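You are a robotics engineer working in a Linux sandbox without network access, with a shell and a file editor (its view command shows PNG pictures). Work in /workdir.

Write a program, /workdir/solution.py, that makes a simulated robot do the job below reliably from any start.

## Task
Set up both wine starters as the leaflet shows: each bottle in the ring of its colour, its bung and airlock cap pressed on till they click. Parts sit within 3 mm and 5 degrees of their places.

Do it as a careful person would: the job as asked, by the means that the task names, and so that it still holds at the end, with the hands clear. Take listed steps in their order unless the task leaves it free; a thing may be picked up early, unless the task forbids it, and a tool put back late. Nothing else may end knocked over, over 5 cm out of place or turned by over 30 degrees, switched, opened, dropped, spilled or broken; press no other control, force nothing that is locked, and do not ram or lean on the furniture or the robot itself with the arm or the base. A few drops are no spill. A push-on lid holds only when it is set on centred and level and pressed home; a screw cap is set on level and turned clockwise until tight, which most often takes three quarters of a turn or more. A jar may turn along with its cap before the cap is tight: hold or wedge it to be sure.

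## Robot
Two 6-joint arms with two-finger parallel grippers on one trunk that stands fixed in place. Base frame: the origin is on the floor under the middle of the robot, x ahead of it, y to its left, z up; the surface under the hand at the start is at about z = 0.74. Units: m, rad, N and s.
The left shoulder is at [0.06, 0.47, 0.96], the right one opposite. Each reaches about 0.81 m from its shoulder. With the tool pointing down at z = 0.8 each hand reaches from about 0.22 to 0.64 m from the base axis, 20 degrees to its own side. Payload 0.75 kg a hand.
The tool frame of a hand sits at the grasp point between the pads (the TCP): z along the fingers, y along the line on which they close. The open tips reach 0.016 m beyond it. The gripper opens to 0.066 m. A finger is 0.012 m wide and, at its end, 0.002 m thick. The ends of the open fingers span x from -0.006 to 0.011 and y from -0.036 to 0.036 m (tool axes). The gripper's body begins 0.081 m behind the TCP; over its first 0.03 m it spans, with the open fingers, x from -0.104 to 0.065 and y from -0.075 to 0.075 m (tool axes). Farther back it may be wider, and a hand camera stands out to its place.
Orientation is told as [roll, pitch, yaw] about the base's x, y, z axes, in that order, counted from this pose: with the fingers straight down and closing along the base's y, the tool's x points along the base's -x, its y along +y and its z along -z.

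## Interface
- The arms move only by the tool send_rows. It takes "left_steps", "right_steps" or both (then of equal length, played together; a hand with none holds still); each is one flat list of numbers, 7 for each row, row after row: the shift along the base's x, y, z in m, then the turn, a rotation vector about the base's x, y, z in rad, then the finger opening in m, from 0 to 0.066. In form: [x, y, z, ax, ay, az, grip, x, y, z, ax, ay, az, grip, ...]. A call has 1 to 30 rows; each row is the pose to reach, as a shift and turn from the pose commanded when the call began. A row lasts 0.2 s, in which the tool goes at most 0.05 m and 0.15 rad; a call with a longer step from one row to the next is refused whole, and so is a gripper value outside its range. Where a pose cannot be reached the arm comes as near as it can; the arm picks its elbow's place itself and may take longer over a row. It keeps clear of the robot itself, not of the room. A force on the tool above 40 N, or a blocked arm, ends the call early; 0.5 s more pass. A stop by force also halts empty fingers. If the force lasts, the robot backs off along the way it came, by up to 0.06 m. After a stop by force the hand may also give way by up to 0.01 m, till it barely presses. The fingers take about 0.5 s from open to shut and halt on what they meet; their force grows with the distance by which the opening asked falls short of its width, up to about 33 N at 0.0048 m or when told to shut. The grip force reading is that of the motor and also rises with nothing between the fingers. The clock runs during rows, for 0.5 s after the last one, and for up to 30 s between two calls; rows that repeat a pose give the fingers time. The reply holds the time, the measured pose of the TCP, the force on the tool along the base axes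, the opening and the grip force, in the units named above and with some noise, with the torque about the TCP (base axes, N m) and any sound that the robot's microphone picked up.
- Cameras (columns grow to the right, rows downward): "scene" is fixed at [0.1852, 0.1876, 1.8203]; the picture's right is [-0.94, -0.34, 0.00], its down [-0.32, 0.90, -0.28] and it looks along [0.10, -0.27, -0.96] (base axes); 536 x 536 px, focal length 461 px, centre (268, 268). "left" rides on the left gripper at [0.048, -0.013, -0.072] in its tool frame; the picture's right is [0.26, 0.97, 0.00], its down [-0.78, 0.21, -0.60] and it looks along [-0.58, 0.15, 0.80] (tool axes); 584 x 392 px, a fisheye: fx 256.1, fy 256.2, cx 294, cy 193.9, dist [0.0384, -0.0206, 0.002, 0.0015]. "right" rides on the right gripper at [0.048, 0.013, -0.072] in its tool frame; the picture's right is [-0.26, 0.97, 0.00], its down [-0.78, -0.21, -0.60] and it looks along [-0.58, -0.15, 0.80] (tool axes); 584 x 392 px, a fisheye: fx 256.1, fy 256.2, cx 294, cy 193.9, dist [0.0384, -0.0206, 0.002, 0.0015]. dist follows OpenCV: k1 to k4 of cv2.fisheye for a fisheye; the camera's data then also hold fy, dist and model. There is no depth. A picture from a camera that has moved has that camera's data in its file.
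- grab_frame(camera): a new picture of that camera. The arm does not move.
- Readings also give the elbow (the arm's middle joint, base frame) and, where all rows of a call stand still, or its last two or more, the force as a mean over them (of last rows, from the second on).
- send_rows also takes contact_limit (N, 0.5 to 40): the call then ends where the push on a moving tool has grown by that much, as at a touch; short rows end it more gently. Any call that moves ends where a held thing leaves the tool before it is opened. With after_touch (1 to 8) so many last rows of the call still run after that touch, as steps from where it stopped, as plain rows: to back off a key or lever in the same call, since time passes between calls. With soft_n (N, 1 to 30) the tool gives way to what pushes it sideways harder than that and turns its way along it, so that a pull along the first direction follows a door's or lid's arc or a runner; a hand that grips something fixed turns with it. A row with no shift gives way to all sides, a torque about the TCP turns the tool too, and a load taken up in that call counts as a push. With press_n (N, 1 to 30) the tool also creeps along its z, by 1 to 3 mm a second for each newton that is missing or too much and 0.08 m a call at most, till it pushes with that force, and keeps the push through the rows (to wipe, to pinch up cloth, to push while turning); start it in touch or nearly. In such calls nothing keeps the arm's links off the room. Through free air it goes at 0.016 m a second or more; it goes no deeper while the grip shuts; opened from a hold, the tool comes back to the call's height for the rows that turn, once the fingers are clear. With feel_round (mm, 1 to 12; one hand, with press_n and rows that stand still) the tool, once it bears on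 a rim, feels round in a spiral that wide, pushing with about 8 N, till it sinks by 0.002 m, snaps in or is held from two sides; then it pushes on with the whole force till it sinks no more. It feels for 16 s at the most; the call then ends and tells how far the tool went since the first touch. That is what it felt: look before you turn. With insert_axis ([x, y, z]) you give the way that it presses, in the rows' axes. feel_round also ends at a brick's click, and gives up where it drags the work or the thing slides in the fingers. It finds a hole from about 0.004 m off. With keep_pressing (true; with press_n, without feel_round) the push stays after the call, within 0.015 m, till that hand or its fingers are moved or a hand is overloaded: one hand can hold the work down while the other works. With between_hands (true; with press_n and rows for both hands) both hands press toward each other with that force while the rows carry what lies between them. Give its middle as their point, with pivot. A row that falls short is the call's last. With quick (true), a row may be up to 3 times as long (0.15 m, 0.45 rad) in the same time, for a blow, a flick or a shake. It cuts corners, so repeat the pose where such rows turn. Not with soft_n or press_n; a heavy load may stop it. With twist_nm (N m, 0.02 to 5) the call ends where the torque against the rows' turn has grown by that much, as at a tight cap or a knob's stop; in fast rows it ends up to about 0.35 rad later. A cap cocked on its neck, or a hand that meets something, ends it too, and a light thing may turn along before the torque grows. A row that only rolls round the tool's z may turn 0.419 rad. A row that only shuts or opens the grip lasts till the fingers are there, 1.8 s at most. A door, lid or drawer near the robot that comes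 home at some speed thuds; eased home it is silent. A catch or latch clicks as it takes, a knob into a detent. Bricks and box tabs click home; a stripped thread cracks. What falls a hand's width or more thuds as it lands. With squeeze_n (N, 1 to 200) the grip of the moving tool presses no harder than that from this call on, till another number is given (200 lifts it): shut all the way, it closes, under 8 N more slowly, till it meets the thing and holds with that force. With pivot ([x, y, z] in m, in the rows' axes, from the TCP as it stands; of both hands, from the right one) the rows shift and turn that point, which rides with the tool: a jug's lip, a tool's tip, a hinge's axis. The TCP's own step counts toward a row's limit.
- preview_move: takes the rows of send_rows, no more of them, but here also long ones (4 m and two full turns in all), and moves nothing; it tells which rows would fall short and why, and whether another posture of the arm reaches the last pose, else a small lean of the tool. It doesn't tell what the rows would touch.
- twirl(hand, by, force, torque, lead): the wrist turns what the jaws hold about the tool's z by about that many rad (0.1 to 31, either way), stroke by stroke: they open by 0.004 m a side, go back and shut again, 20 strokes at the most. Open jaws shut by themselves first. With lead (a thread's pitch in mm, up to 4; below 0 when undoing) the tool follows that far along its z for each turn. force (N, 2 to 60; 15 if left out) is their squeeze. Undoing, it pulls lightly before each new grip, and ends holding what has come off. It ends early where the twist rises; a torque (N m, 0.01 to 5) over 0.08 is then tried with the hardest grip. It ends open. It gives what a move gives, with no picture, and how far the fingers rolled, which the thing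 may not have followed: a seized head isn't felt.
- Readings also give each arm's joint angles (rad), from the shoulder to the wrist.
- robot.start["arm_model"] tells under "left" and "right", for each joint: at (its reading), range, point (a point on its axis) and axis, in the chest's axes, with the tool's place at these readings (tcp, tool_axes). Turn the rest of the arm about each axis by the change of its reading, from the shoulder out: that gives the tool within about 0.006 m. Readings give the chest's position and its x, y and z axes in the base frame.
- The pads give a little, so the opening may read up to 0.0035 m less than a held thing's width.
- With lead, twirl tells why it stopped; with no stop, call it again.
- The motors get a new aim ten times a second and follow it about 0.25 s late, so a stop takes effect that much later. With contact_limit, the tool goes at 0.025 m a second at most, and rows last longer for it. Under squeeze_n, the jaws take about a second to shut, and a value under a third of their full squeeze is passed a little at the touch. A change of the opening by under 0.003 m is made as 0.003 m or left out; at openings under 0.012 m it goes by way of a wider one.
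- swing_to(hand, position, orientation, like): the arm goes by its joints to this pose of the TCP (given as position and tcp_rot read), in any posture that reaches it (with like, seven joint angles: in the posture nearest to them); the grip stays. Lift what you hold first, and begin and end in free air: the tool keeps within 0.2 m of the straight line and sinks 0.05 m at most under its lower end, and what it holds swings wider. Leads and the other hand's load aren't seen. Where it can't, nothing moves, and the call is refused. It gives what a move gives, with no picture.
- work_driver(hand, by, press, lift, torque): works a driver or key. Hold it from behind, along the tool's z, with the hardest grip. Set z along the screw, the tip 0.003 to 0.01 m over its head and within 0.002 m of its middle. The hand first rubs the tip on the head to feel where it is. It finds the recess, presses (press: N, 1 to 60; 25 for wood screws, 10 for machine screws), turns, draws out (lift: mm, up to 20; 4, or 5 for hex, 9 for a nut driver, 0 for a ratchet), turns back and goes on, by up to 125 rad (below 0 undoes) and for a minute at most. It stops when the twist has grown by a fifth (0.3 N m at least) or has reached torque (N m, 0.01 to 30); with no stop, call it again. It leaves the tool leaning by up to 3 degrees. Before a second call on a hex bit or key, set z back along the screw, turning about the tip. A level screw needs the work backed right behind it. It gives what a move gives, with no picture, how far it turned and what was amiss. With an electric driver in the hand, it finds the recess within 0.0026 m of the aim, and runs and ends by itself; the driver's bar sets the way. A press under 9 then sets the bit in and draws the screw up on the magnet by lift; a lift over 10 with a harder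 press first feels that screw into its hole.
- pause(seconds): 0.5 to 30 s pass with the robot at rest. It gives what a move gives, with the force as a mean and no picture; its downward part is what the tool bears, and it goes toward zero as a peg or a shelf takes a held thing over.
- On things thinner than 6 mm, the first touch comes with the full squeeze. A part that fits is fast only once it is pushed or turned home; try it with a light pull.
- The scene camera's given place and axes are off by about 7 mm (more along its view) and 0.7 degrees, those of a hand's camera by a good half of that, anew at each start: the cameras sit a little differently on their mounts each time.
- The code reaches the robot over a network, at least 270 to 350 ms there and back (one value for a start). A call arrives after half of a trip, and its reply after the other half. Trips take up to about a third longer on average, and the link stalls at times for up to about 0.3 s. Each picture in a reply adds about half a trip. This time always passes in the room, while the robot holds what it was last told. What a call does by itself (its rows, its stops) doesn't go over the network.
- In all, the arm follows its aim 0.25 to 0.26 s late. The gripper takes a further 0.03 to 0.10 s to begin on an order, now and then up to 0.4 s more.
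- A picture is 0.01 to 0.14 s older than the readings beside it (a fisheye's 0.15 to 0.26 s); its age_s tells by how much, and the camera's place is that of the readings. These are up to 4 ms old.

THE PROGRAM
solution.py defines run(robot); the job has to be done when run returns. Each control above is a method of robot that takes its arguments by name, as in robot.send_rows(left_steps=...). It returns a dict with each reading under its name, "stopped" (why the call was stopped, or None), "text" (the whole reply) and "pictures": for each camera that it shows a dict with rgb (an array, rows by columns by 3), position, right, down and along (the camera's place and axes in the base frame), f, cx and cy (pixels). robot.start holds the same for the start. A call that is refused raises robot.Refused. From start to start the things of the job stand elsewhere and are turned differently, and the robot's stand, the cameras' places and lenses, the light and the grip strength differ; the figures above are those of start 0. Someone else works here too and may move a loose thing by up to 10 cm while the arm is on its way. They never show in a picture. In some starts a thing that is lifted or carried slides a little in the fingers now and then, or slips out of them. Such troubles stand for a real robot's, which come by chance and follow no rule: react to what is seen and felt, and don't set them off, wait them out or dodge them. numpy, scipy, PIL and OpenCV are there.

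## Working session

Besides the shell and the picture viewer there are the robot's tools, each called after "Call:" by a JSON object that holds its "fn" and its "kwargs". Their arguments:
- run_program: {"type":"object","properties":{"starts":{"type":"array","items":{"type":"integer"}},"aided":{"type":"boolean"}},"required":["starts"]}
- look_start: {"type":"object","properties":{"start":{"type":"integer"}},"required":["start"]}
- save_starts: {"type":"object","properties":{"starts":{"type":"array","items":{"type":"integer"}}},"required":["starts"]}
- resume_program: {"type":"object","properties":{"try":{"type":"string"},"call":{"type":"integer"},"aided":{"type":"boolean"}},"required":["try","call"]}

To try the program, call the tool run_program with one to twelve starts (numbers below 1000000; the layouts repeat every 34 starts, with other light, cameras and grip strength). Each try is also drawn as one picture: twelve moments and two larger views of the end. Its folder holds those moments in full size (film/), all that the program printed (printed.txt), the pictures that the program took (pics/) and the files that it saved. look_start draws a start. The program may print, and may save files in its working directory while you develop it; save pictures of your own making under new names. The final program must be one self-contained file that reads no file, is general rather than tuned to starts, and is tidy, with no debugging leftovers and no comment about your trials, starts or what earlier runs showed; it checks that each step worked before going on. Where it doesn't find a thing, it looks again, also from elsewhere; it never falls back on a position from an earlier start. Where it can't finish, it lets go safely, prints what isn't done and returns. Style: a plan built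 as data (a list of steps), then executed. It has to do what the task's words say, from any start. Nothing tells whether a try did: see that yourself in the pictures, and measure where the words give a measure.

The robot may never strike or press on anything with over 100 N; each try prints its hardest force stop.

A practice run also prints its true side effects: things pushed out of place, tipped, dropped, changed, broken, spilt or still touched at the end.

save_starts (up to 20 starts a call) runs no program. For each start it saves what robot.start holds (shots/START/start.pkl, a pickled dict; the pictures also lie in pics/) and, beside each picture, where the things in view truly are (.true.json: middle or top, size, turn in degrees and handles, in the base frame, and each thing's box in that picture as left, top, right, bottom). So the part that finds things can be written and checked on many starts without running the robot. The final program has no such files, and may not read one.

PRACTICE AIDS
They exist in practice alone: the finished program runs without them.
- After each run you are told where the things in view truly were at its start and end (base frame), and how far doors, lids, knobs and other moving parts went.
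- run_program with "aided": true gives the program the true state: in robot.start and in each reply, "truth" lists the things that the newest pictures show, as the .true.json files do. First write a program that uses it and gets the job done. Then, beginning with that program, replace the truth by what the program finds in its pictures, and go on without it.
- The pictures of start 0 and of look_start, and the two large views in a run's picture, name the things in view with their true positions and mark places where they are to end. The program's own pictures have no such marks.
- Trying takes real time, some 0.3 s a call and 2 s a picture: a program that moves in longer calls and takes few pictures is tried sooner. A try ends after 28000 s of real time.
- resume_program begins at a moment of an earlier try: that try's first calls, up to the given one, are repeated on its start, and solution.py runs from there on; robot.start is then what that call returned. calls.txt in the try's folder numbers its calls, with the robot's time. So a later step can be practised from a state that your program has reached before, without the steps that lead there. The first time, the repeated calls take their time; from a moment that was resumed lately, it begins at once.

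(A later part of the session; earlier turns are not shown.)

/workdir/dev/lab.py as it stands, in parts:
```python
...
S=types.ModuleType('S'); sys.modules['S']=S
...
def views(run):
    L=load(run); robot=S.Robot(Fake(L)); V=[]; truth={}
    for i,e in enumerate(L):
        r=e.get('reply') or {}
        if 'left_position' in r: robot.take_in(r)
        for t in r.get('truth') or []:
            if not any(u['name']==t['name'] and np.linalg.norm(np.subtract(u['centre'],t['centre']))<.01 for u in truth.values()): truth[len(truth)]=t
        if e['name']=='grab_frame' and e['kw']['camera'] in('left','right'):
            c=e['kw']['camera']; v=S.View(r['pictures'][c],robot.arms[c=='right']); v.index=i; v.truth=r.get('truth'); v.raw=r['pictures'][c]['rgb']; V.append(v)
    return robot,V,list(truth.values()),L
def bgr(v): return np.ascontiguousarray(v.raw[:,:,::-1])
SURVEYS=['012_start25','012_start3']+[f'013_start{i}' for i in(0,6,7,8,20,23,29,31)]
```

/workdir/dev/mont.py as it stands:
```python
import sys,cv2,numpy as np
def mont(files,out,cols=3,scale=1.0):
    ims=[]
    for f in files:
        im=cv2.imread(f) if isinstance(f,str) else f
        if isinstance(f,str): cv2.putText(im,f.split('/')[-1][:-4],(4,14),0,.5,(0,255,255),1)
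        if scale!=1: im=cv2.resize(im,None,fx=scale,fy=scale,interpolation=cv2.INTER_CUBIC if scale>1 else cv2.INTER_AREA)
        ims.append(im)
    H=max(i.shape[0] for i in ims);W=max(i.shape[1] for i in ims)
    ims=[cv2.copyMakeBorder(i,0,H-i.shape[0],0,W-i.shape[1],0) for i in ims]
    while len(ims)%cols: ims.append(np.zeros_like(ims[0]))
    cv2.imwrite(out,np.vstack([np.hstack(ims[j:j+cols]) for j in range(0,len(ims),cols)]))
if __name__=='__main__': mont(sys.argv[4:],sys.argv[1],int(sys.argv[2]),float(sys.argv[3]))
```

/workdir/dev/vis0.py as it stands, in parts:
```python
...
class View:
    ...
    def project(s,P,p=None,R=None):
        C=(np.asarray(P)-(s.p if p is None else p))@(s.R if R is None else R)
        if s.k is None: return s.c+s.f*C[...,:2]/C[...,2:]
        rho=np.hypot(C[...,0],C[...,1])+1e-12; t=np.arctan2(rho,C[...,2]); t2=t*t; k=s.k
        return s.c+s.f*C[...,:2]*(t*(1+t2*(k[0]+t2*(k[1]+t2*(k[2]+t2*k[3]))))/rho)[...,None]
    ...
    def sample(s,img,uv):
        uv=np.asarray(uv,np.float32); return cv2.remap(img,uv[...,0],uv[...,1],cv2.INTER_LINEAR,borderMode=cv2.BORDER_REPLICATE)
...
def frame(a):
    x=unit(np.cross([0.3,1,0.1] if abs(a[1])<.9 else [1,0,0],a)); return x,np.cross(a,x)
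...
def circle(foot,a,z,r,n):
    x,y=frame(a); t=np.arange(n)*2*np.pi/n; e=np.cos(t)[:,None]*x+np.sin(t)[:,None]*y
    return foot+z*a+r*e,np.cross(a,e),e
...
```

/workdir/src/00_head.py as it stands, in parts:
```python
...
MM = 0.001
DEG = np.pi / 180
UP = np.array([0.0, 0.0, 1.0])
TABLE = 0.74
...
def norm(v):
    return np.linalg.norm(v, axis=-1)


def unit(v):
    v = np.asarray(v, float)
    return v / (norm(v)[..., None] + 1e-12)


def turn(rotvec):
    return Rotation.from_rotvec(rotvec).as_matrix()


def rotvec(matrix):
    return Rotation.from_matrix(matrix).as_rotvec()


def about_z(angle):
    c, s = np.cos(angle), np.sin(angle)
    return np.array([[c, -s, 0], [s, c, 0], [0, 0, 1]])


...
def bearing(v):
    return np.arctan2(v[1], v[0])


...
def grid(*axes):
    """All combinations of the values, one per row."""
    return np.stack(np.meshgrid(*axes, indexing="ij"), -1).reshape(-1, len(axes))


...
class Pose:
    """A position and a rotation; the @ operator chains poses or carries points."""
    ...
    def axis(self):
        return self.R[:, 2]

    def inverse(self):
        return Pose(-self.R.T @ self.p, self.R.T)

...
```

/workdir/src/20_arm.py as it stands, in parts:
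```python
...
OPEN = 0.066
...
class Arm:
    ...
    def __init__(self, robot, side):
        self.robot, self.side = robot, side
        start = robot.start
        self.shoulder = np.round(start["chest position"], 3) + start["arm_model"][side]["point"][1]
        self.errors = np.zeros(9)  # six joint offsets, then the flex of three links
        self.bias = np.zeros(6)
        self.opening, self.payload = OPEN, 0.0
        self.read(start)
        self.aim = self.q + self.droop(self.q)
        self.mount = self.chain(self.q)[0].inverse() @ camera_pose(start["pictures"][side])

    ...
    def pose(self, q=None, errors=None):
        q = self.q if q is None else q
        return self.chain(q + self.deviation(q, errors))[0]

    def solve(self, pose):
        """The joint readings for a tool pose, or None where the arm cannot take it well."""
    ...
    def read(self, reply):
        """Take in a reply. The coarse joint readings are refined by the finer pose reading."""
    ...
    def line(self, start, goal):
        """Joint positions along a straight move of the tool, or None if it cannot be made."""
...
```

View /workdir/v/m.png

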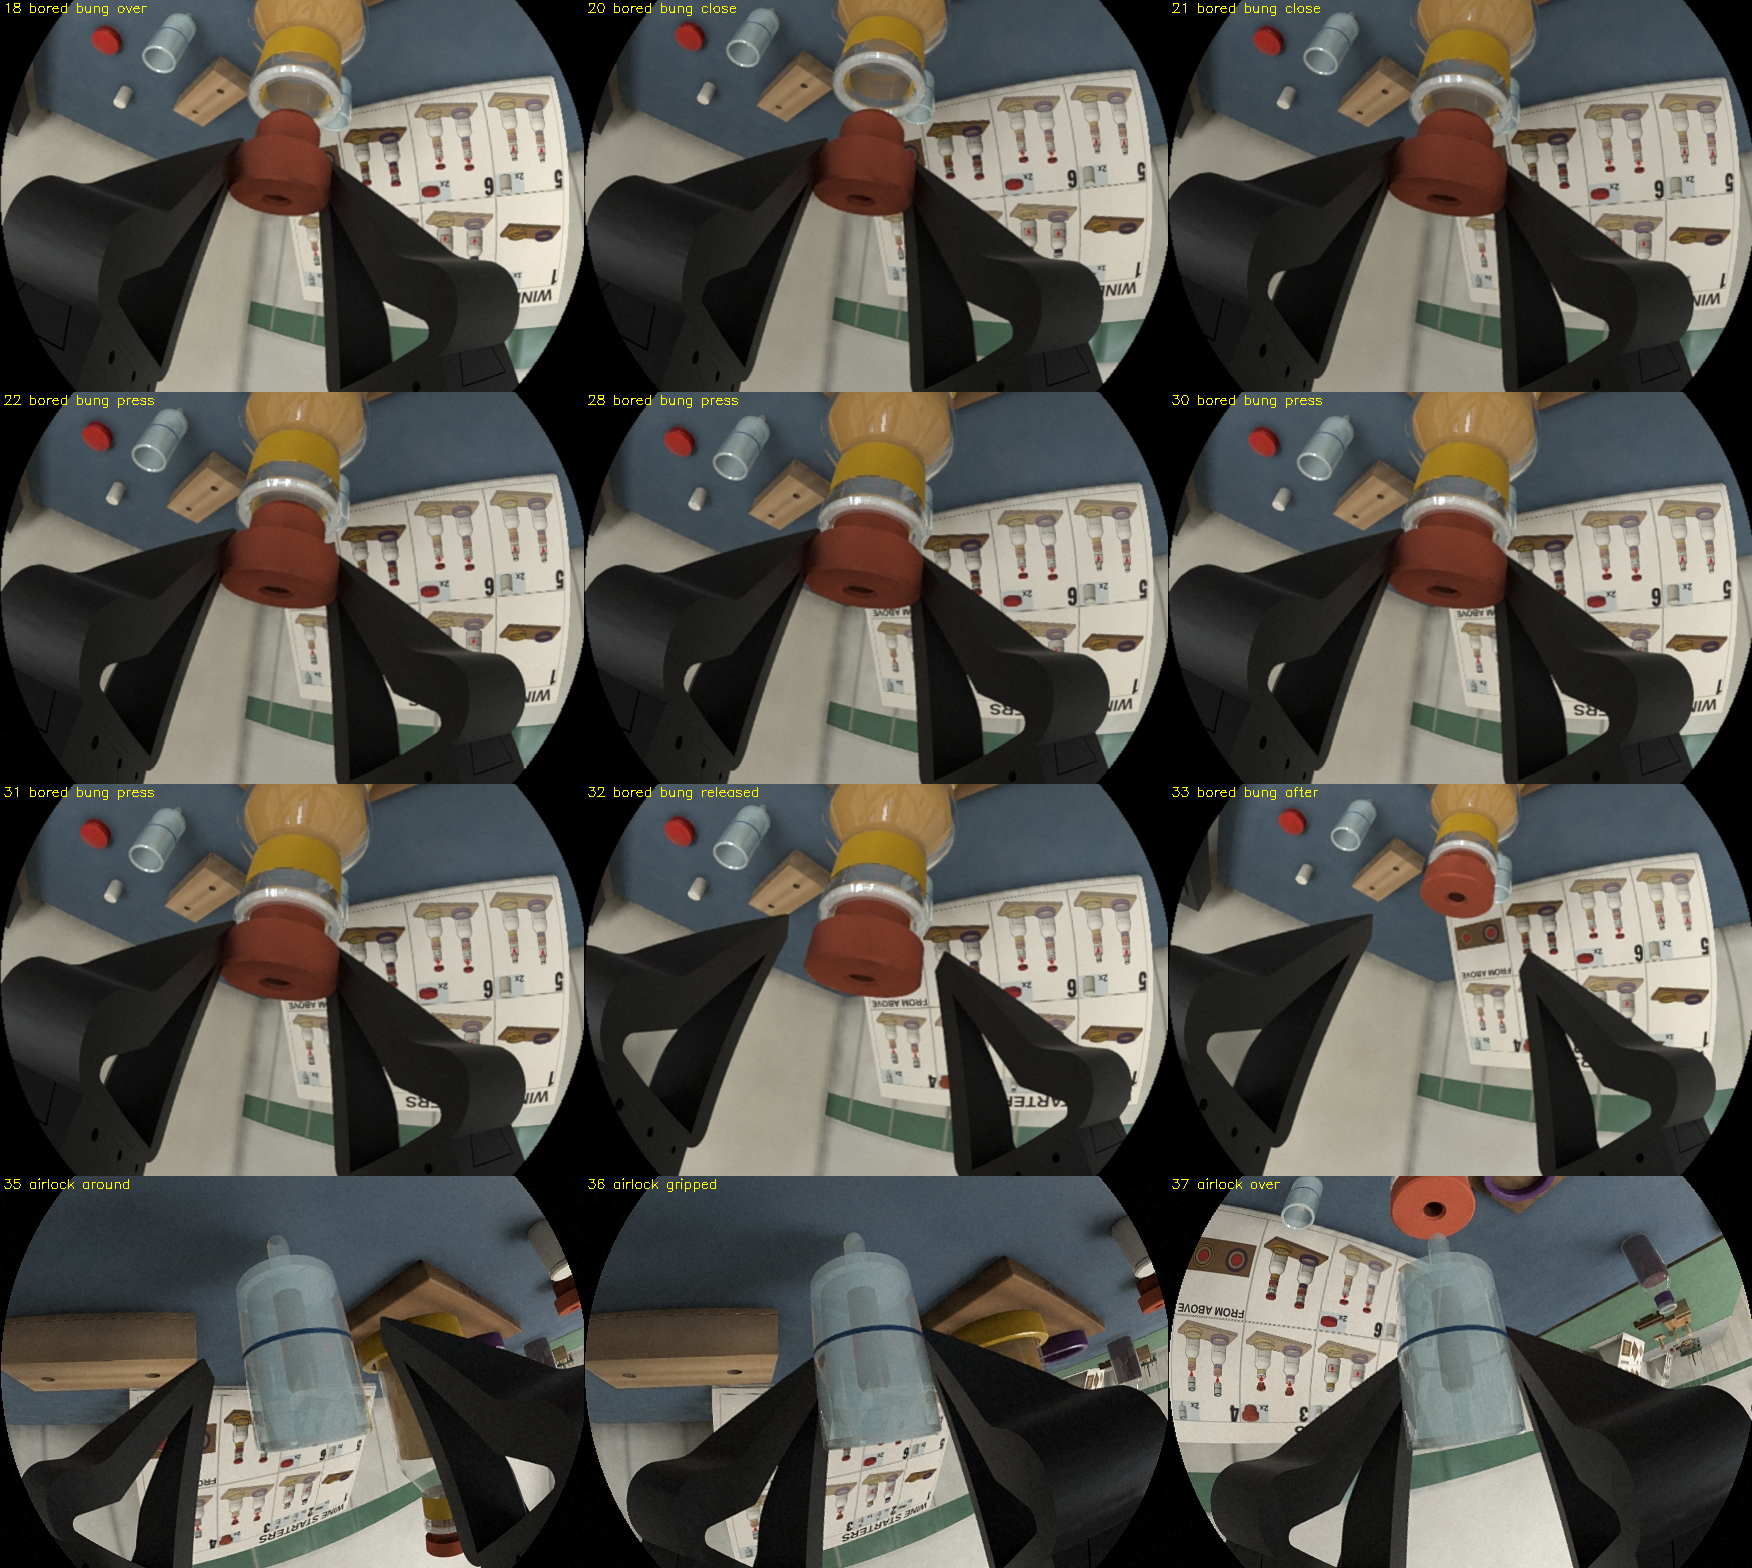

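```bash
cd /workdir/dev && cat > x2.py <<'E'
from lab import *
import vis0
ims=[]
for run in SURVEYS:
    robot,V,truth,L=views(run)
    G=S.grid(np.arange(.22,.62,.01),np.arange(-.45,.45,.01),[.74]); out=[]
    for v in V:
        w=vis0.View(v.picture); uv=w.project(G); k=(np.linalg.norm(uv-w.c,axis=1)<260)&(uv[:,1]>0)&(uv[:,1]<391)
        c=w.sample(w.soft,uv[k][None])[0]; c=c[c[:,2]>c[:,0]*1.15]
        out.append(np.median(c,0) if len(c)>30 else np.zeros(3))
    out=np.array(out); print(run,'L',out[:10,1].astype(int),np.median(out[:10],0).astype(int),'R',out[10:,1].astype(int),np.median(out[10:],0).astype(int))
    ims+=[bgr(V[2]),bgr(V[12])]
mont(ims,'/workdir/v/m.png',4,.8)
E
python x2.py
```

```text
012_start25 L [84 94 93 90 88 89 79 83 81 79] [77 86 91] R [0 0 0 0 0 0 0 0 0 0] [0 0 0]
012_start3 L [110  97  94  90 102 103  97 100  94  87] [ 81  97 105] R [106  88  91  95 103 104  99 107 112 111] [ 89 104 111]
013_start0 L [ 92 112  86  96 105  94  96  99  98  87] [ 82  96 109] R [76 67 69 66 72 76 74 78 81 75] [63 75 83]
013_start6 L [ 94  94  91  95 100  87  91  82  84  77] [ 80  91 103] R [69 73 69 70 72 77 77 87 86 73] [63 73 83]
013_start7 L [74 82 76 79 82 78 78 76 78 75] [66 78 90] R [66 71 69 79 72 73 72 75 82 91] [58 73 85]
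013_start8 L [ 96  80  93 100  87  83  93  84  83  88] [73 87 94] R [75 69 74 76 75 78 74 78 72 72] [65 75 78]
013_start20 L [104 107 110   0   0  91  96  96 107  96] [85 96 98] R [66 70 68 68 76 69 73 72 75 78] [62 71 73]
013_start23 L [ 96 105  85 102 112  97 105 109  82  84] [ 88 100 110] R [73 78 76 82 76 77 81 82 92 91] [68 80 91]
013_start29 L [ 87 105  88  92 101  96  96  96  89 101] [ 79  96 109] R [78 76 81 86 77 87 85 76 85 83] [68 82 98]
013_start31 L [85 84 79 88 95 84 95 94 70 77] [71 84 95] R [71 67 77 71 71 72 79 87 82 80] [63 74 83]
```

View /workdir/v/m.png

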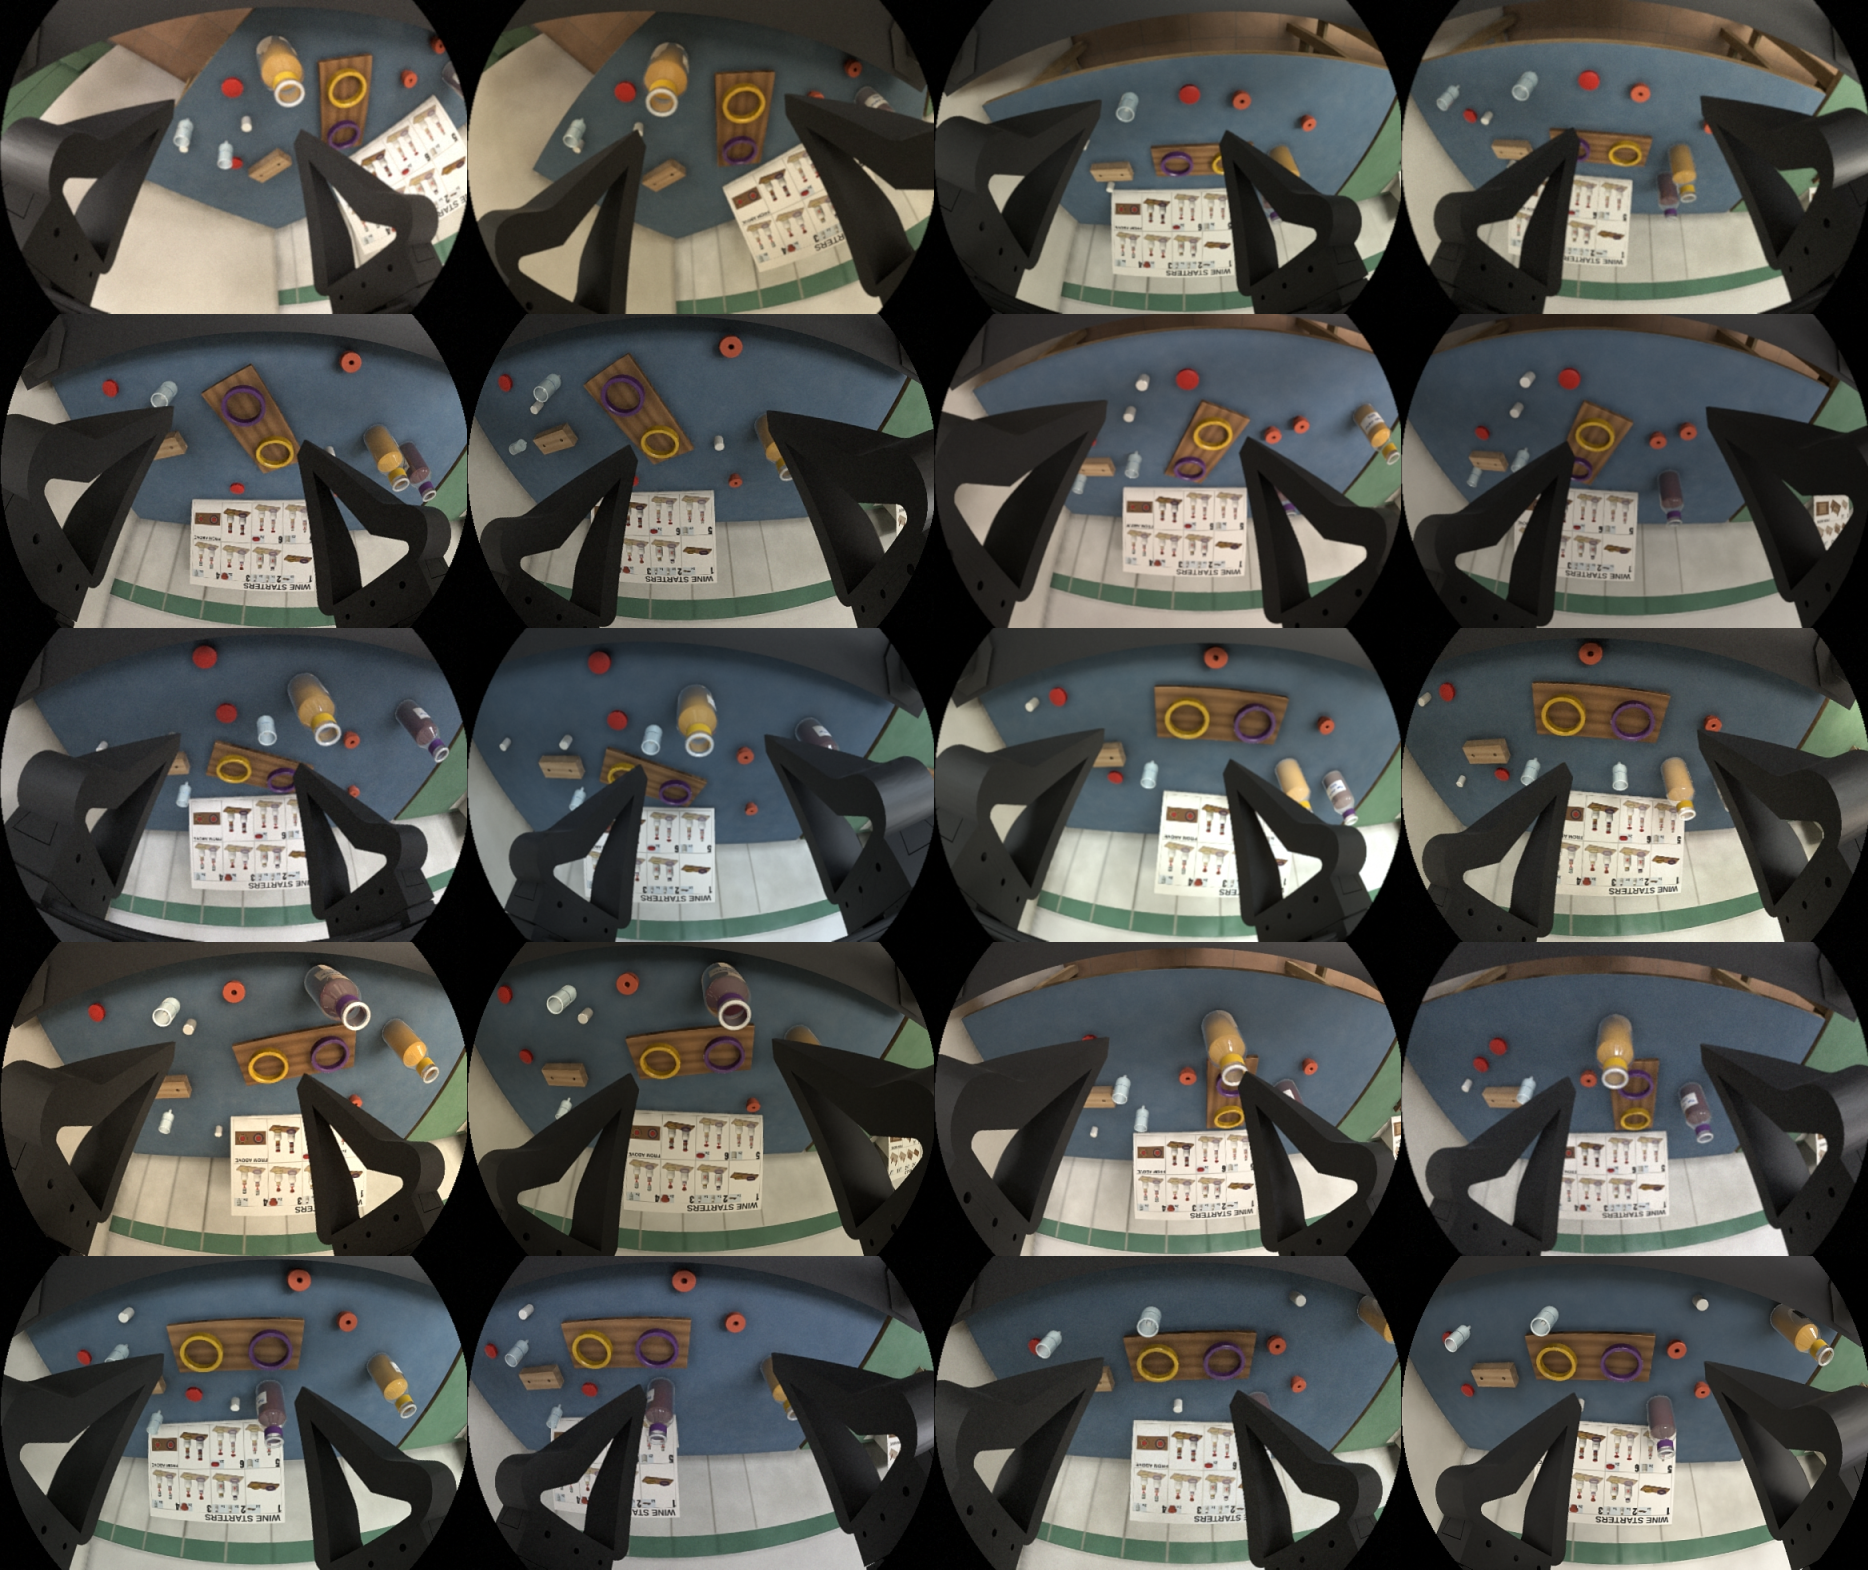

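```bash
cd /workdir && cat > src/10_shapes.py <<'E'
# ---------------------------------------------------------------- shapes

@dataclass(frozen=True)
class Drum:
    """A cylinder round a thing's axis, in millimetres. Its form says which edges show: the
    outline of a solid, the near side of a sleeve, both circles of a face, and none of glass."""
    bottom: float
    top: float
    radius: float
    colour: str = ""
    form: str = "solid"
    bore: float = 0.0


def bottle_shape(colour):
    return (Drum(4, 92, 30.5, colour), Drum(124, 142, 19.5, colour, "sleeve"),
            Drum(158, 158, 20.5, "white", "face", 14.5), Drum(0, 105, 34, form="glass"),
            Drum(105, 115, 28, form="glass"), Drum(115, 158, 21, form="glass"))


SHAPES = {
    "purple ring": (Drum(0, 18, 43, "purple", bore=36.5),),
    "yellow ring": (Drum(0, 18, 43, "yellow", bore=36.5),),
    "plum bottle": bottle_shape("purple"),
    "apple bottle": bottle_shape("yellow"),
    "bung": (Drum(0, 2, 12.2, "red"), Drum(2, 16, 13.6, "red"), Drum(16, 29, 18.8, "red"),
             Drum(29, 29, 5, "dark", "face")),
    "airlock": (Drum(0, 21, 3.5, "pale"), Drum(21, 78, 17, "pale"),
                Drum(46.9, 48.1, 17.1, "dark", "sleeve"), Drum(78, 78, 17.3, "white", "face", 15.3)),
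    "bell": (Drum(0, 30, 11, "pale"),),
    "cap": (Drum(0, 12, 21.5, "red"),),
}


@dataclass(eq=False)
class Thing:
    """A round thing; its pose is that of the middle of its foot, with z along its axis."""
    name: str
    pose: Pose

    @property
    def drums(self):
        return SHAPES[self.name]

    @property
    def height(self):
        return max(drum.top for drum in self.drums) * MM

    @property
    def radius(self):
        return max(drum.radius for drum in self.drums) * MM

    @property
    def middle(self):
        return self.pose @ [0, 0, self.height / 2]

    def distance(self, points):
        """How far points are from its surface."""
        local = self.pose.inverse() @ points / MM
        radius, height = norm(local[..., :2]), local[..., 2]
        gaps = [(radius - drum.radius, np.maximum(drum.bottom - height, height - drum.top))
                for drum in self.drums]
        return MM * np.min([np.where((a > 0) & (b > 0), np.hypot(a, b), np.maximum(a, b))
                            for a, b in gaps], axis=0)

    def pierced(self, points, eye, colour=None):
        """Whether it stands between points and the eye or, given a colour, shows that colour
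        anywhere on these lines of sight."""
        start = self.pose.inverse() @ points / MM
        way = self.pose.inverse() @ eye / MM - start + 1e-9
        closest = -(start * way)[:, :2].sum(1) / (way * way)[:, :2].sum(1)
        hit = np.zeros(len(points), bool)
        for drum in self.drums:
            if drum.form == "solid" and colour in (None, drum.colour):
                ends = (np.array([[drum.bottom], [drum.top]]) - start[:, 2]) / way[:, 2]
                first, last = np.maximum(ends.min(0), -9 if colour else 0), np.minimum(ends.max(0), 1)
                at = np.array([np.clip(closest, first, last), first, last])
                radii = norm(start[:, :2] + at[..., None] * way[:, :2])
                hit |= (first < last) & (radii[0] < drum.radius) & (radii[1:].max(0) > drum.bore)
        return hit

    def lines(self, view):
        """Its edges in a view as (colour, points, directions along them, directions outward)."""
        eye = self.pose.inverse() @ view.pose.p / MM
        spacing = max(norm(view.pose.p - self.middle) / MM * 3 / view.focal[0], 1.0)
        for drum in self.drums:
            for points, along, outward in drum_edges(drum, eye, spacing):
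                points, along, outward = self.pose @ (points * MM), along @ self.pose.R.T, outward @ self.pose.R.T
                beside = points + 0.04 * MM * outward
                keep = ~self.pierced(beside, view.pose.p, drum.colour if drum.form == "solid" else None)
                if drum.form == "solid":
                    keep &= ~self.pierced(beside, view.pose.p)
                yield drum.colour, points[keep], along[keep], outward[keep]


def drum_edges(drum, eye, spacing):
    """The circles and flanks of a drum that may show from the eye, in the drum's own frame."""
    if drum.form == "glass" or (drum.form == "face" and eye[2] < drum.top + 0.15 * norm(eye[:2])):
        return
    ends = [(drum.top, 1)] + [(drum.bottom, -1)] * (drum.form != "face")
    for (height, end), (radius, side) in itertools.product(ends, [(drum.radius, 1), (drum.bore, -1)]):
        if radius:
            angles = np.linspace(0, 2 * np.pi, int(max(2 * np.pi * radius / spacing, 12)), False)
            out = np.column_stack([np.cos(angles), np.sin(angles), 0 * angles])
            if drum.form == "sleeve":
                out = out[out @ eye > radius + 0.15 * norm(eye[:2])]
            outward = side * out * (drum.form != "sleeve") + end * UP * (drum.form != "face")
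            yield radius * out + height * UP, np.cross(UP, out), outward
    heights = np.arange(drum.bottom + spacing / 2, drum.top - spacing / 4, spacing)
    if len(heights) > 1 and norm(eye[:2]) > 1.05 * drum.radius:
        for side in (-1, 1):
            out = about_z(bearing(eye) + side * np.arccos(drum.radius / norm(eye[:2])))[:, 0]
            ones = np.ones((len(heights), 1))
            yield drum.radius * out + heights[:, None] * UP, ones * UP, ones * out


@dataclass(eq=False)
class Block:
    """A convex obstacle, given by the planes of its faces (outward normal, distance)."""
    pose: Pose
    faces: np.ndarray

    def distance(self, points):
        return ((self.pose.inverse() @ points) @ self.faces[:, :3].T - self.faces[:, 3]).max(-1)

    def pierced(self, points, eye):
        start = (self.pose.inverse() @ points) @ self.faces[:, :3].T - self.faces[:, 3]
        rate = (self.pose.inverse() @ eye) @ self.faces[:, :3].T - self.faces[:, 3] - start + 1e-12
        crossing = -start / rate
        return np.where(rate < 0, crossing, 0).max(1).clip(0) < np.where(rate > 0, crossing, 1).min(1).clip(None, 1)


def box_faces(length, width, height):
    return np.column_stack([np.vstack([np.eye(3), -np.eye(3)]),
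                            [length / 2, width / 2, height, length / 2, width / 2, 0]])


def finger_blocks(tool, gap):
    """The two fingers of a hand as wedges, a little larger than they are."""
    return [Block(tool, np.array([[0, 0, 1, 17.5 * MM], [0, 0, -1, 0.11], [0, -side, 0, -gap / 2 + 0.7 * MM],
                                  [0, side, 0.45, gap / 2 + 11 * MM], [1, 0, 0.27, 13.5 * MM],
                                  [-1, 0, 0.38, 9 * MM]]))
            for side in (-1, 1)]


@dataclass(eq=False)
class Fingers:
    """The edges of a hand's fingers that its own camera sees against the background."""
    pose: Pose
    # From, to and outward in the tool frame, with y counted from the pad; millimetres.
    EDGES = (((9.0, 3.5, 13.2), (14.14, 14.17, -12), (2, 1, 1), 12),
             ((5.55, 0.03, 16), (0.4, 0.01, 16), (0, -1, 1), 6),
             ((-2.19, 0.24, 13.54), (-15.96, 4.03, -25), (-2, -1, 0), 14))

    def lines(self, view):
        for (start, end, outward, count), side in itertools.product(self.EDGES, (-1, 1)):
            mirror = np.array([1, side, 1])
            points = (np.linspace(start, end, count) * MM + [0, view.gap / 2, 0]) * mirror
            along, outward = (np.tile(self.pose.R @ (v * mirror), (count, 1))
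                              for v in (unit(np.subtract(end, start)), unit(outward)))
            yield "dark", self.pose @ points, along, outward


E
cat > src/30_sight.py <<'E'
# ---------------------------------------------------------------- pictures

TABLE_COLOUR = np.array([0.27, 0.33, 0.39], np.float32)
# The mix of red, green and blue that is higher on a thing than beside it; any change for pale ones.
CHANNELS = {"red": (1, -1, 0), "purple": (0.9, -1.8, 0.9), "yellow": (0, 1, -1), "pale": (0, 0, 0),
            "white": (0.2, 0.2, 0.6), "dark": (-0.6, -0.3, -0.1)}
CLEAR_EDGE = 0.06  # contrast from which an edge counts in full


def camera_pose(picture):
    axes = np.column_stack([picture["right"], picture["down"], picture["along"]])
    return Pose(np.array(picture["position"], float), Rotation.from_matrix(axes).as_matrix())


class View:
    """A picture from a hand camera, with the camera's pose and the fingers that hide part of it."""

    def __init__(self, picture, arm):
        self.arm, self.q, self.gap = arm, arm.q.copy(), arm.gap
        self.focal = np.array([picture["f"], picture["fy"]])
        self.centre = np.array([picture["cx"], picture["cy"]])
        self.lens = np.r_[picture["dist"][::-1], 1]
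        self.rgb = cv2.GaussianBlur(np.asarray(picture["rgb"], np.float32) / 255, (0, 0), 0.7)
        self.hands = [(each, each.q.copy(), each.gap) for each in arm.robot.arms]
        self.place()

    def place(self):
        """Reckon the pose from the arm's present calibration."""
        self.pose = self.arm.pose(self.q) @ self.arm.mount
        self.fingers = [block for arm, q, gap in self.hands for block in finger_blocks(arm.pose(q), gap)]

    def project(self, points):
        local = (points - self.pose.p) @ self.pose.R
        aside = np.hypot(local[..., 0], local[..., 1]) + 1e-12
        angle = np.minimum(np.arctan2(aside, local[..., 2]), 1.3)
        scale = angle * np.polyval(self.lens, angle ** 2) / aside
        return self.centre + self.focal * local[..., :2] * scale[..., None]

    def rays(self, pixels):
        offset = (pixels - self.centre) / self.focal
        angle = bent = norm(offset)
        for _ in range(6):
            angle = bent / np.polyval(self.lens, angle ** 2)
        return np.column_stack([unit(offset) * np.sin(angle)[:, None], np.cos(angle)]) @ self.pose.R.T

    def covers(self, pixels, border=4):
        rows = pixels[..., 1]
        return (norm(pixels - self.centre) < 278 - border) & (rows > border) & (rows < len(self.rgb) - border)

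    def sees(self, points, others=()):
        seen = self.covers(self.project(points))
        for other in (*self.fingers, *others):
            seen[seen] = ~other.pierced(points[seen], self.pose.p)
        return seen

    def colours(self, pixels):
        return sample(self.rgb, pixels) * self.arm.balance


def sample(image, pixels):
    """Values of an image at a two-dimensional array of pixel positions."""
    return cv2.remap(image, pixels.astype(np.float32), None, cv2.INTER_LINEAR, borderMode=cv2.BORDER_REPLICATE)


class Outline:
    """The points of a thing's edges that a view should show, and what the picture has there."""

    def __init__(self, thing, view, others=()):
        lines = list(thing.lines(view))
        self.points, along, outward = (np.vstack([line[i] for line in lines]) for i in (1, 2, 3))
        self.mix = np.repeat([CHANNELS[line[0]] for line in lines], [len(line[1]) for line in lines], 0)
        sight = unit(self.points - view.pose.p)
        others = [other for other in others if other is not thing and in_line(other, thing, view)]
        seen = view.sees(self.points - 0.5 * MM * sight, others) & (norm(np.cross(along, sight)) > 0.15)
        self.points, self.mix, self.view = self.points[seen], self.mix[seen], view
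        self.pixels = view.project(self.points)
        self.slopes = np.stack([view.project(self.points + step) - self.pixels for step in 1e-5 * np.eye(3)], -1) / 1e-5
        self.normals = unit(np.einsum("nij,nj->ni", self.slopes, along[seen]))[:, ::-1] * [1, -1]
        self.normals *= np.sign(np.einsum("ni,nij,nj->n", self.normals, self.slopes, outward[seen]))[:, None]

    def __len__(self):
        return len(self.points)

    def contrast(self, pixels, width):
        """How strongly the colour falls off outward at pixels (trials by points)."""
        step = self.view.colours(pixels - width * self.normals) - self.view.colours(pixels + width * self.normals)
        return np.where(self.mix.any(1), (step * self.mix).sum(-1), norm(step) * 0.6)

    def edges(self, reach):
        """The way in pixels from each point to the best edge within reach, and that edge's weight."""
        steps = np.arange(-reach - 0.5, reach + 0.6, 0.5)
        contrast = self.contrast(self.pixels + steps[:, None, None] * self.normals, 1.0)
        before, here, after = contrast[:-2], contrast[1:-1], contrast[2:]
        merit = here * (here >= before) * (here > after) * np.exp(-0.5 * (steps[1:-1, None] / reach) ** 2)
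        best = merit.argmax(0), np.arange(len(self))
        before, here, after = before[best], here[best], after[best]
        ways = steps[1:-1][best[0]] + 0.25 * (before - after) / np.minimum(before - 2 * here + after, -1e-6)
        weights = np.clip(1.5 * here / CLEAR_EDGE - 0.5, 0, 1) * (merit[best] > 0)
        return np.where(weights > 0, ways, 0), weights

    def gradient(self, pivot):
        """How far each point moves along its normal when the thing shifts, or turns about a pivot."""
        shift = np.einsum("ni,nij->nj", self.normals, self.slopes)
        return np.hstack([shift, np.cross(self.points - pivot, shift)])


def in_line(other, thing, view):
    """Whether another thing is near enough to the line of sight to hide something of a thing."""
    way = thing.middle - view.pose.p
    nearest = view.pose.p + np.clip((other.middle - view.pose.p) @ way / (way @ way), 0, 1) * way
    return norm(nearest - other.middle) < sum(each.height / 2 + each.radius for each in (other, thing))


# ---------------------------------------------------------------- fitting outlines to pictures

def freedom(body, shifts, turns=(0, 0, 0), axes=np.eye(3), pivot=None):
    """The motions that a body may have made, as columns of likely size: shifts along the axes
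    and turns about them. A motion is the shift of the body's origin and a rotation vector."""
    lever = np.zeros(3) if pivot is None else body.pose.p - pivot
    columns = [np.r_[size * axis, 0, 0, 0] for size, axis in zip(shifts, axes.T) if size]
    columns += [size * np.r_[np.cross(axis, lever), axis] for size, axis in zip(turns, axes.T) if size]
    return np.array(columns).T


def moved(pose, motion):
    return Pose(pose.p + motion[:3], turn(motion[3:]) @ pose.R)


def search(thing, motions, views, others=()):
    """Bring a thing near its place in the pictures by trying ever finer random motions."""
    random = np.random.default_rng(0)
    for size, width, count in ((1.3, 2.5, 900), (0.4, 2.0, 300), (0.15, 1.5, 150)):
        trials = size * random.standard_normal((count, motions.shape[1])) * (np.arange(count) > 0)[:, None]
        shifts, turns = np.split(trials @ motions.T, 2, axis=1)
        score = -0.5 * (trials ** 2).sum(1)
        for outline in filter(len, (Outline(thing, view, others) for view in views)):
            points = outline.points + shifts[:, None] + np.cross(turns[:, None], outline.points - thing.pose.p)
            contrast = outline.contrast(outline.view.project(points), width)
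            score += np.tanh(contrast / (2.5 * CLEAR_EDGE)).sum(1)
        thing.pose = moved(thing.pose, motions @ trials[score.argmax()])


def fit(free, views, others=(), reaches=(4, 3, 2, 1.5, 1.5)):
    """Move things and views, each within its freedom, till the outlines lie on edges."""
    ends = np.cumsum([motions.shape[1] for motions in free.values()])
    slots = {body: slice(end - free[body].shape[1], end) for body, end in zip(free, ends)}
    state = np.zeros(ends[-1])
    for reach in reaches:
        stiffness, pull = np.eye(len(state)), -state
        for thing, view in itertools.product([body for body in free if body not in views], views):
            outline = Outline(thing, view, others)
            if len(outline) < 6:
                continue
            ways, weights = outline.edges(reach)
            weights = weights / (1 + (2.5 * ways / reach) ** 2) / 0.8 ** 2
            slopes = np.zeros((len(outline), len(state)))
            slopes[:, slots[thing]] = outline.gradient(thing.pose.p) @ free[thing]
            if view in free:
                slopes[:, slots[view]] = -outline.gradient(view.pose.p) @ free[view]
            # Blur lets a whole outline grow or shrink a little, which says nothing of its place.
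            weighted = slopes.T * weights
            weighted -= np.outer(weighted.sum(1), weights) / (weights.sum() + 1 / 0.35 ** 2)
            stiffness, pull = stiffness + weighted @ slopes, pull + weighted @ ways
        step = np.linalg.solve(stiffness, pull)
        state += step
        for body, slot in slots.items():
            body.pose = moved(body.pose, free[body] @ step[slot])


def support(thing, views, others=()):
    """The share of a thing's outline that lies on edges, and the number of points in view."""
    found = [outline.edges(1.5) for outline in (Outline(thing, view, others) for view in views) if len(outline)]
    count = sum(len(ways) for ways, _ in found)
    return sum(weights @ (np.abs(ways) < 1.1) for ways, weights in found) / max(count, 1), count


E
python - <<'E'
import re
s=open('/workdir/src/20_arm.py').read()
s=s.replace("""        self.opening, self.payload = OPEN, 0.0
""","""        self.opening, self.payload = OPEN, 0.0
        self.balance = np.ones(3, np.float32)  # the gains that take out the camera's colour cast
""")
open('/workdir/src/20_arm.py','w').write(s)
E
cat >> dev/lab.py <<'E'
def draw(v,things,others=(),z=3,crop=None,half=60,gain=1.):
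    """overlay of outlines; crop around a 3-D point"""
    im=np.clip(v.raw[:,:,::-1]*v.arm.balance[::-1]*gain,0,255).astype(np.uint8); o=np.zeros(2)
    if crop is not None:
        c=v.project(np.array(crop,float)); o=np.round(c-half); im=cv2.getRectSubPix(im,(2*half,2*half),tuple(map(float,o+half-.5)))
    im=cv2.resize(im,None,fx=z,fy=z,interpolation=cv2.INTER_CUBIC)
    for t in things:
        O=S.Outline(t,v,others)
        if not len(O): continue
        w,g=O.edges(1.5)
        for p,a,b in zip(O.pixels,w,g):
            cv2.circle(im,tuple(np.round(((p-o+.5)*z-.5)*16).astype(int)),int(16*max(1,z/3)),(0,255,0) if b>.3 and abs(a)<1.1 else (255,0,255),-1,cv2.LINE_AA,4)
    return im
def true_things(truth):
    out=[]
    for t in truth:
        n={'bored bung':'bung','airlock':'airlock','airlock bell':'bell','airlock cap':'cap','plum starter bottle':'plum bottle','apple starter bottle':'apple bottle'}.get(t['name']); c=np.array(t['centre'])
        if n:
            th=S.Thing(n,S.Pose(c)); th.pose=S.Pose(c-[0,0,th.height/2]); th.tilt=t['tilt']; out.append(th)
        if t['name']=='bottle board':
            a=np.radians(t['yaw']); d=np.array([np.cos(a),np.sin(a),0])*.07; c=np.r_[c[:2],.754]
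            out+=[S.Thing('purple ring',S.Pose(c-d)),S.Thing('yellow ring',S.Pose(c+d))]
    return out
E
cat > src/40_survey.py <<'E'
# ---------------------------------------------------------------- calibration

def balance_colours(arm, views):
    """Set the camera's gains so that the table has its usual colour."""
    spots = grid(np.arange(0.24, 0.62, 0.01), np.arange(-0.45, 0.45, 0.01), [TABLE])
    colours = np.vstack([sample(view.rgb, view.project(spots)[None])[0][view.sees(spots)] for view in views])
    tint = colours[:, 2] / (colours[:, 0] + 0.01)
    arm.balance = TABLE_COLOUR / np.median(colours[tint > np.median(tint)], axis=0)


def calibrate_mount(arm, views):
    """Find how the camera sits on the hand from where it sees the fingers."""
    fingers = Fingers(Pose(np.zeros(3)))
    for view in views:
        view.pose, view.fingers = arm.mount, []
    motions = freedom(fingers, [4 * MM, 4 * MM, 5.5 * MM], [0.3 * DEG] * 3, arm.mount.R, arm.mount.p)
    search(fingers, motions[:, :3], views)
    fit({fingers: motions}, views)
    share = support(fingers, views)[0]
    arm.mount = fingers.pose.inverse() @ arm.mount
    for view in views:
        view.place()
    return share


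E
cat > dev/x3.py <<'E'
from lab import *
ims=[]
for run in SURVEYS:
    robot,V,truth,L=views(run)
    for arm in robot.arms:
        vs=[v for v in V if v.arm is arm][:8]; t=time.time()
        S.balance_colours(arm,vs); m0=arm.mount
        res=[]
        for sub in (vs[:4],vs[4:],vs):
            arm.mount=m0; sh=S.calibrate_mount(arm,sub); res.append((arm.mount.inverse()@np.array([0,0,.008]))*1e3)
        print(run,arm.side,arm.balance,round(sh,2),(arm.mount.p-m0.p)*1e3,np.degrees(S.rotvec(arm.mount.R@m0.R.T)),'half diff',res[0]-res[1],round(time.time()-t,1))
        v=vs[3]; v.fingers=[]; ims.append(draw(v,[S.Fingers(arm.pose(v.q))],z=1,gain=1.5)[90:340,90:500])
mont(ims,'/workdir/v/m.png',4)
E
cd dev && python x3.py
```

```text
012_start25 left [0.88 0.97 1.08] 0.91 [ 0.67 -1.64 -3.93] [-0.31 -0.14  0.51] half diff [-0.07  0.05 -0.08] 0.3
012_start25 right [1.03 1.14 1.38] 0.86 [-5.4  -4.12  9.96] [0.39 0.14 0.34] half diff [-0.04  0.08 -0.08] 0.3
012_start3 left [0.82 0.84 0.92] 0.94 [ 2.92  2.06 -4.81] [-0.5   0.11 -0.32] half diff [ 0.03  0.03 -0.02] 0.3
012_start3 right [0.83 0.86 0.95] 0.93 [-1.47 -0.97 -3.15] [-0.16  0.14 -0.03] half diff [ 0.01 -0.01  0.03] 0.3
013_start0 left [0.83 0.86 0.89] 0.97 [-3.83 -0.38 -1.14] [ 0.36  0.15 -0.25] half diff [ 0.01  0.04 -0.05] 0.3
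013_start0 right [1.13 1.16 1.23] 0.95 [-3.6   2.24  4.84] [ 0.3  -0.03  0.13] half diff [ 0.01 -0.02  0.04] 0.3
013_start6 left [0.85 0.9  0.94] 0.96 [-7.86 -0.91  4.72] [-0.14 -0.17 -0.03] half diff [ 0.02 -0.01  0.02] 0.3
013_start6 right [1.11 1.15 1.2 ] 0.95 [-3.41 -1.08  4.84] [ 0.38 -0.02  0.17] half diff [ 0.01 -0.01  0.05] 0.3
013_start7 left [1.02 1.04 1.07] 0.91 [  6.4   -3.84 -10.23] [-0.16  0.54 -0.16] half diff [ 0.    0.04 -0.04] 0.3
013_start7 right [1.18 1.15 1.16] 0.93 [ 6.61  0.03 -3.17] [-0.23  0.11 -0.03] half diff [ 0.02  0.01 -0.04] 0.3
013_start8 left [0.9  0.92 1.  ] 0.92 [ 2.25  0.52 -4.11] [-0.09  0.25 -0.08] half diff [ 0.   -0.   -0.01] 0.3
013_start8 right [1.05 1.1  1.23] 0.95 [-1.44  3.24  2.74] [0.12 0.1  0.25] half diff [-0.01  0.   -0.06] 0.3
013_start20 left [0.76 0.84 0.98] 0.97 [-0.06 -2.12 -0.81] [-0.14 -0.1   0.18] half diff [-0.   -0.05  0.06] 0.3
013_start20 right [1.09 1.17 1.35] 0.96 [-3.45  0.93  7.4 ] [ 0.36 -0.09  0.06] half diff [-0.01 -0.01  0.  ] 0.3
013_start23 left [0.76 0.81 0.87] 0.91 [-4.6  -2.96  3.94] [-0.33 -0.03  0.12] half diff [ 0.02  0.   -0.03] 0.3
013_start23 right [1.03 1.07 1.1 ] 0.93 [0.78 1.93 1.94] [0.05 0.25 0.09] half diff [ 0.   -0.04  0.09] 0.3
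013_start29 left [0.88 0.87 0.9 ] 0.96 [-1.9   2.03  4.4 ] [-0.    0.2   0.46] half diff [0.01 0.   0.  ] 0.3
013_start29 right [1.01 1.02 1.02] 0.91 [-1.66 -3.23  0.5 ] [ 0.11 -0.22 -0.06] half diff [ 0.02 -0.04  0.09] 0.3
013_start31 left [0.91 0.93 0.97] 0.94 [-0.31 -0.88  2.79] [-0.18 -0.06 -0.04] half diff [-0.01  0.   -0.03] 0.3
013_start31 right [1.06 1.1  1.17] 0.93 [ 2.75 -0.04  1.45] [-0.1  -0.07  0.21] half diff [-0.   -0.01  0.03] 0.3
```

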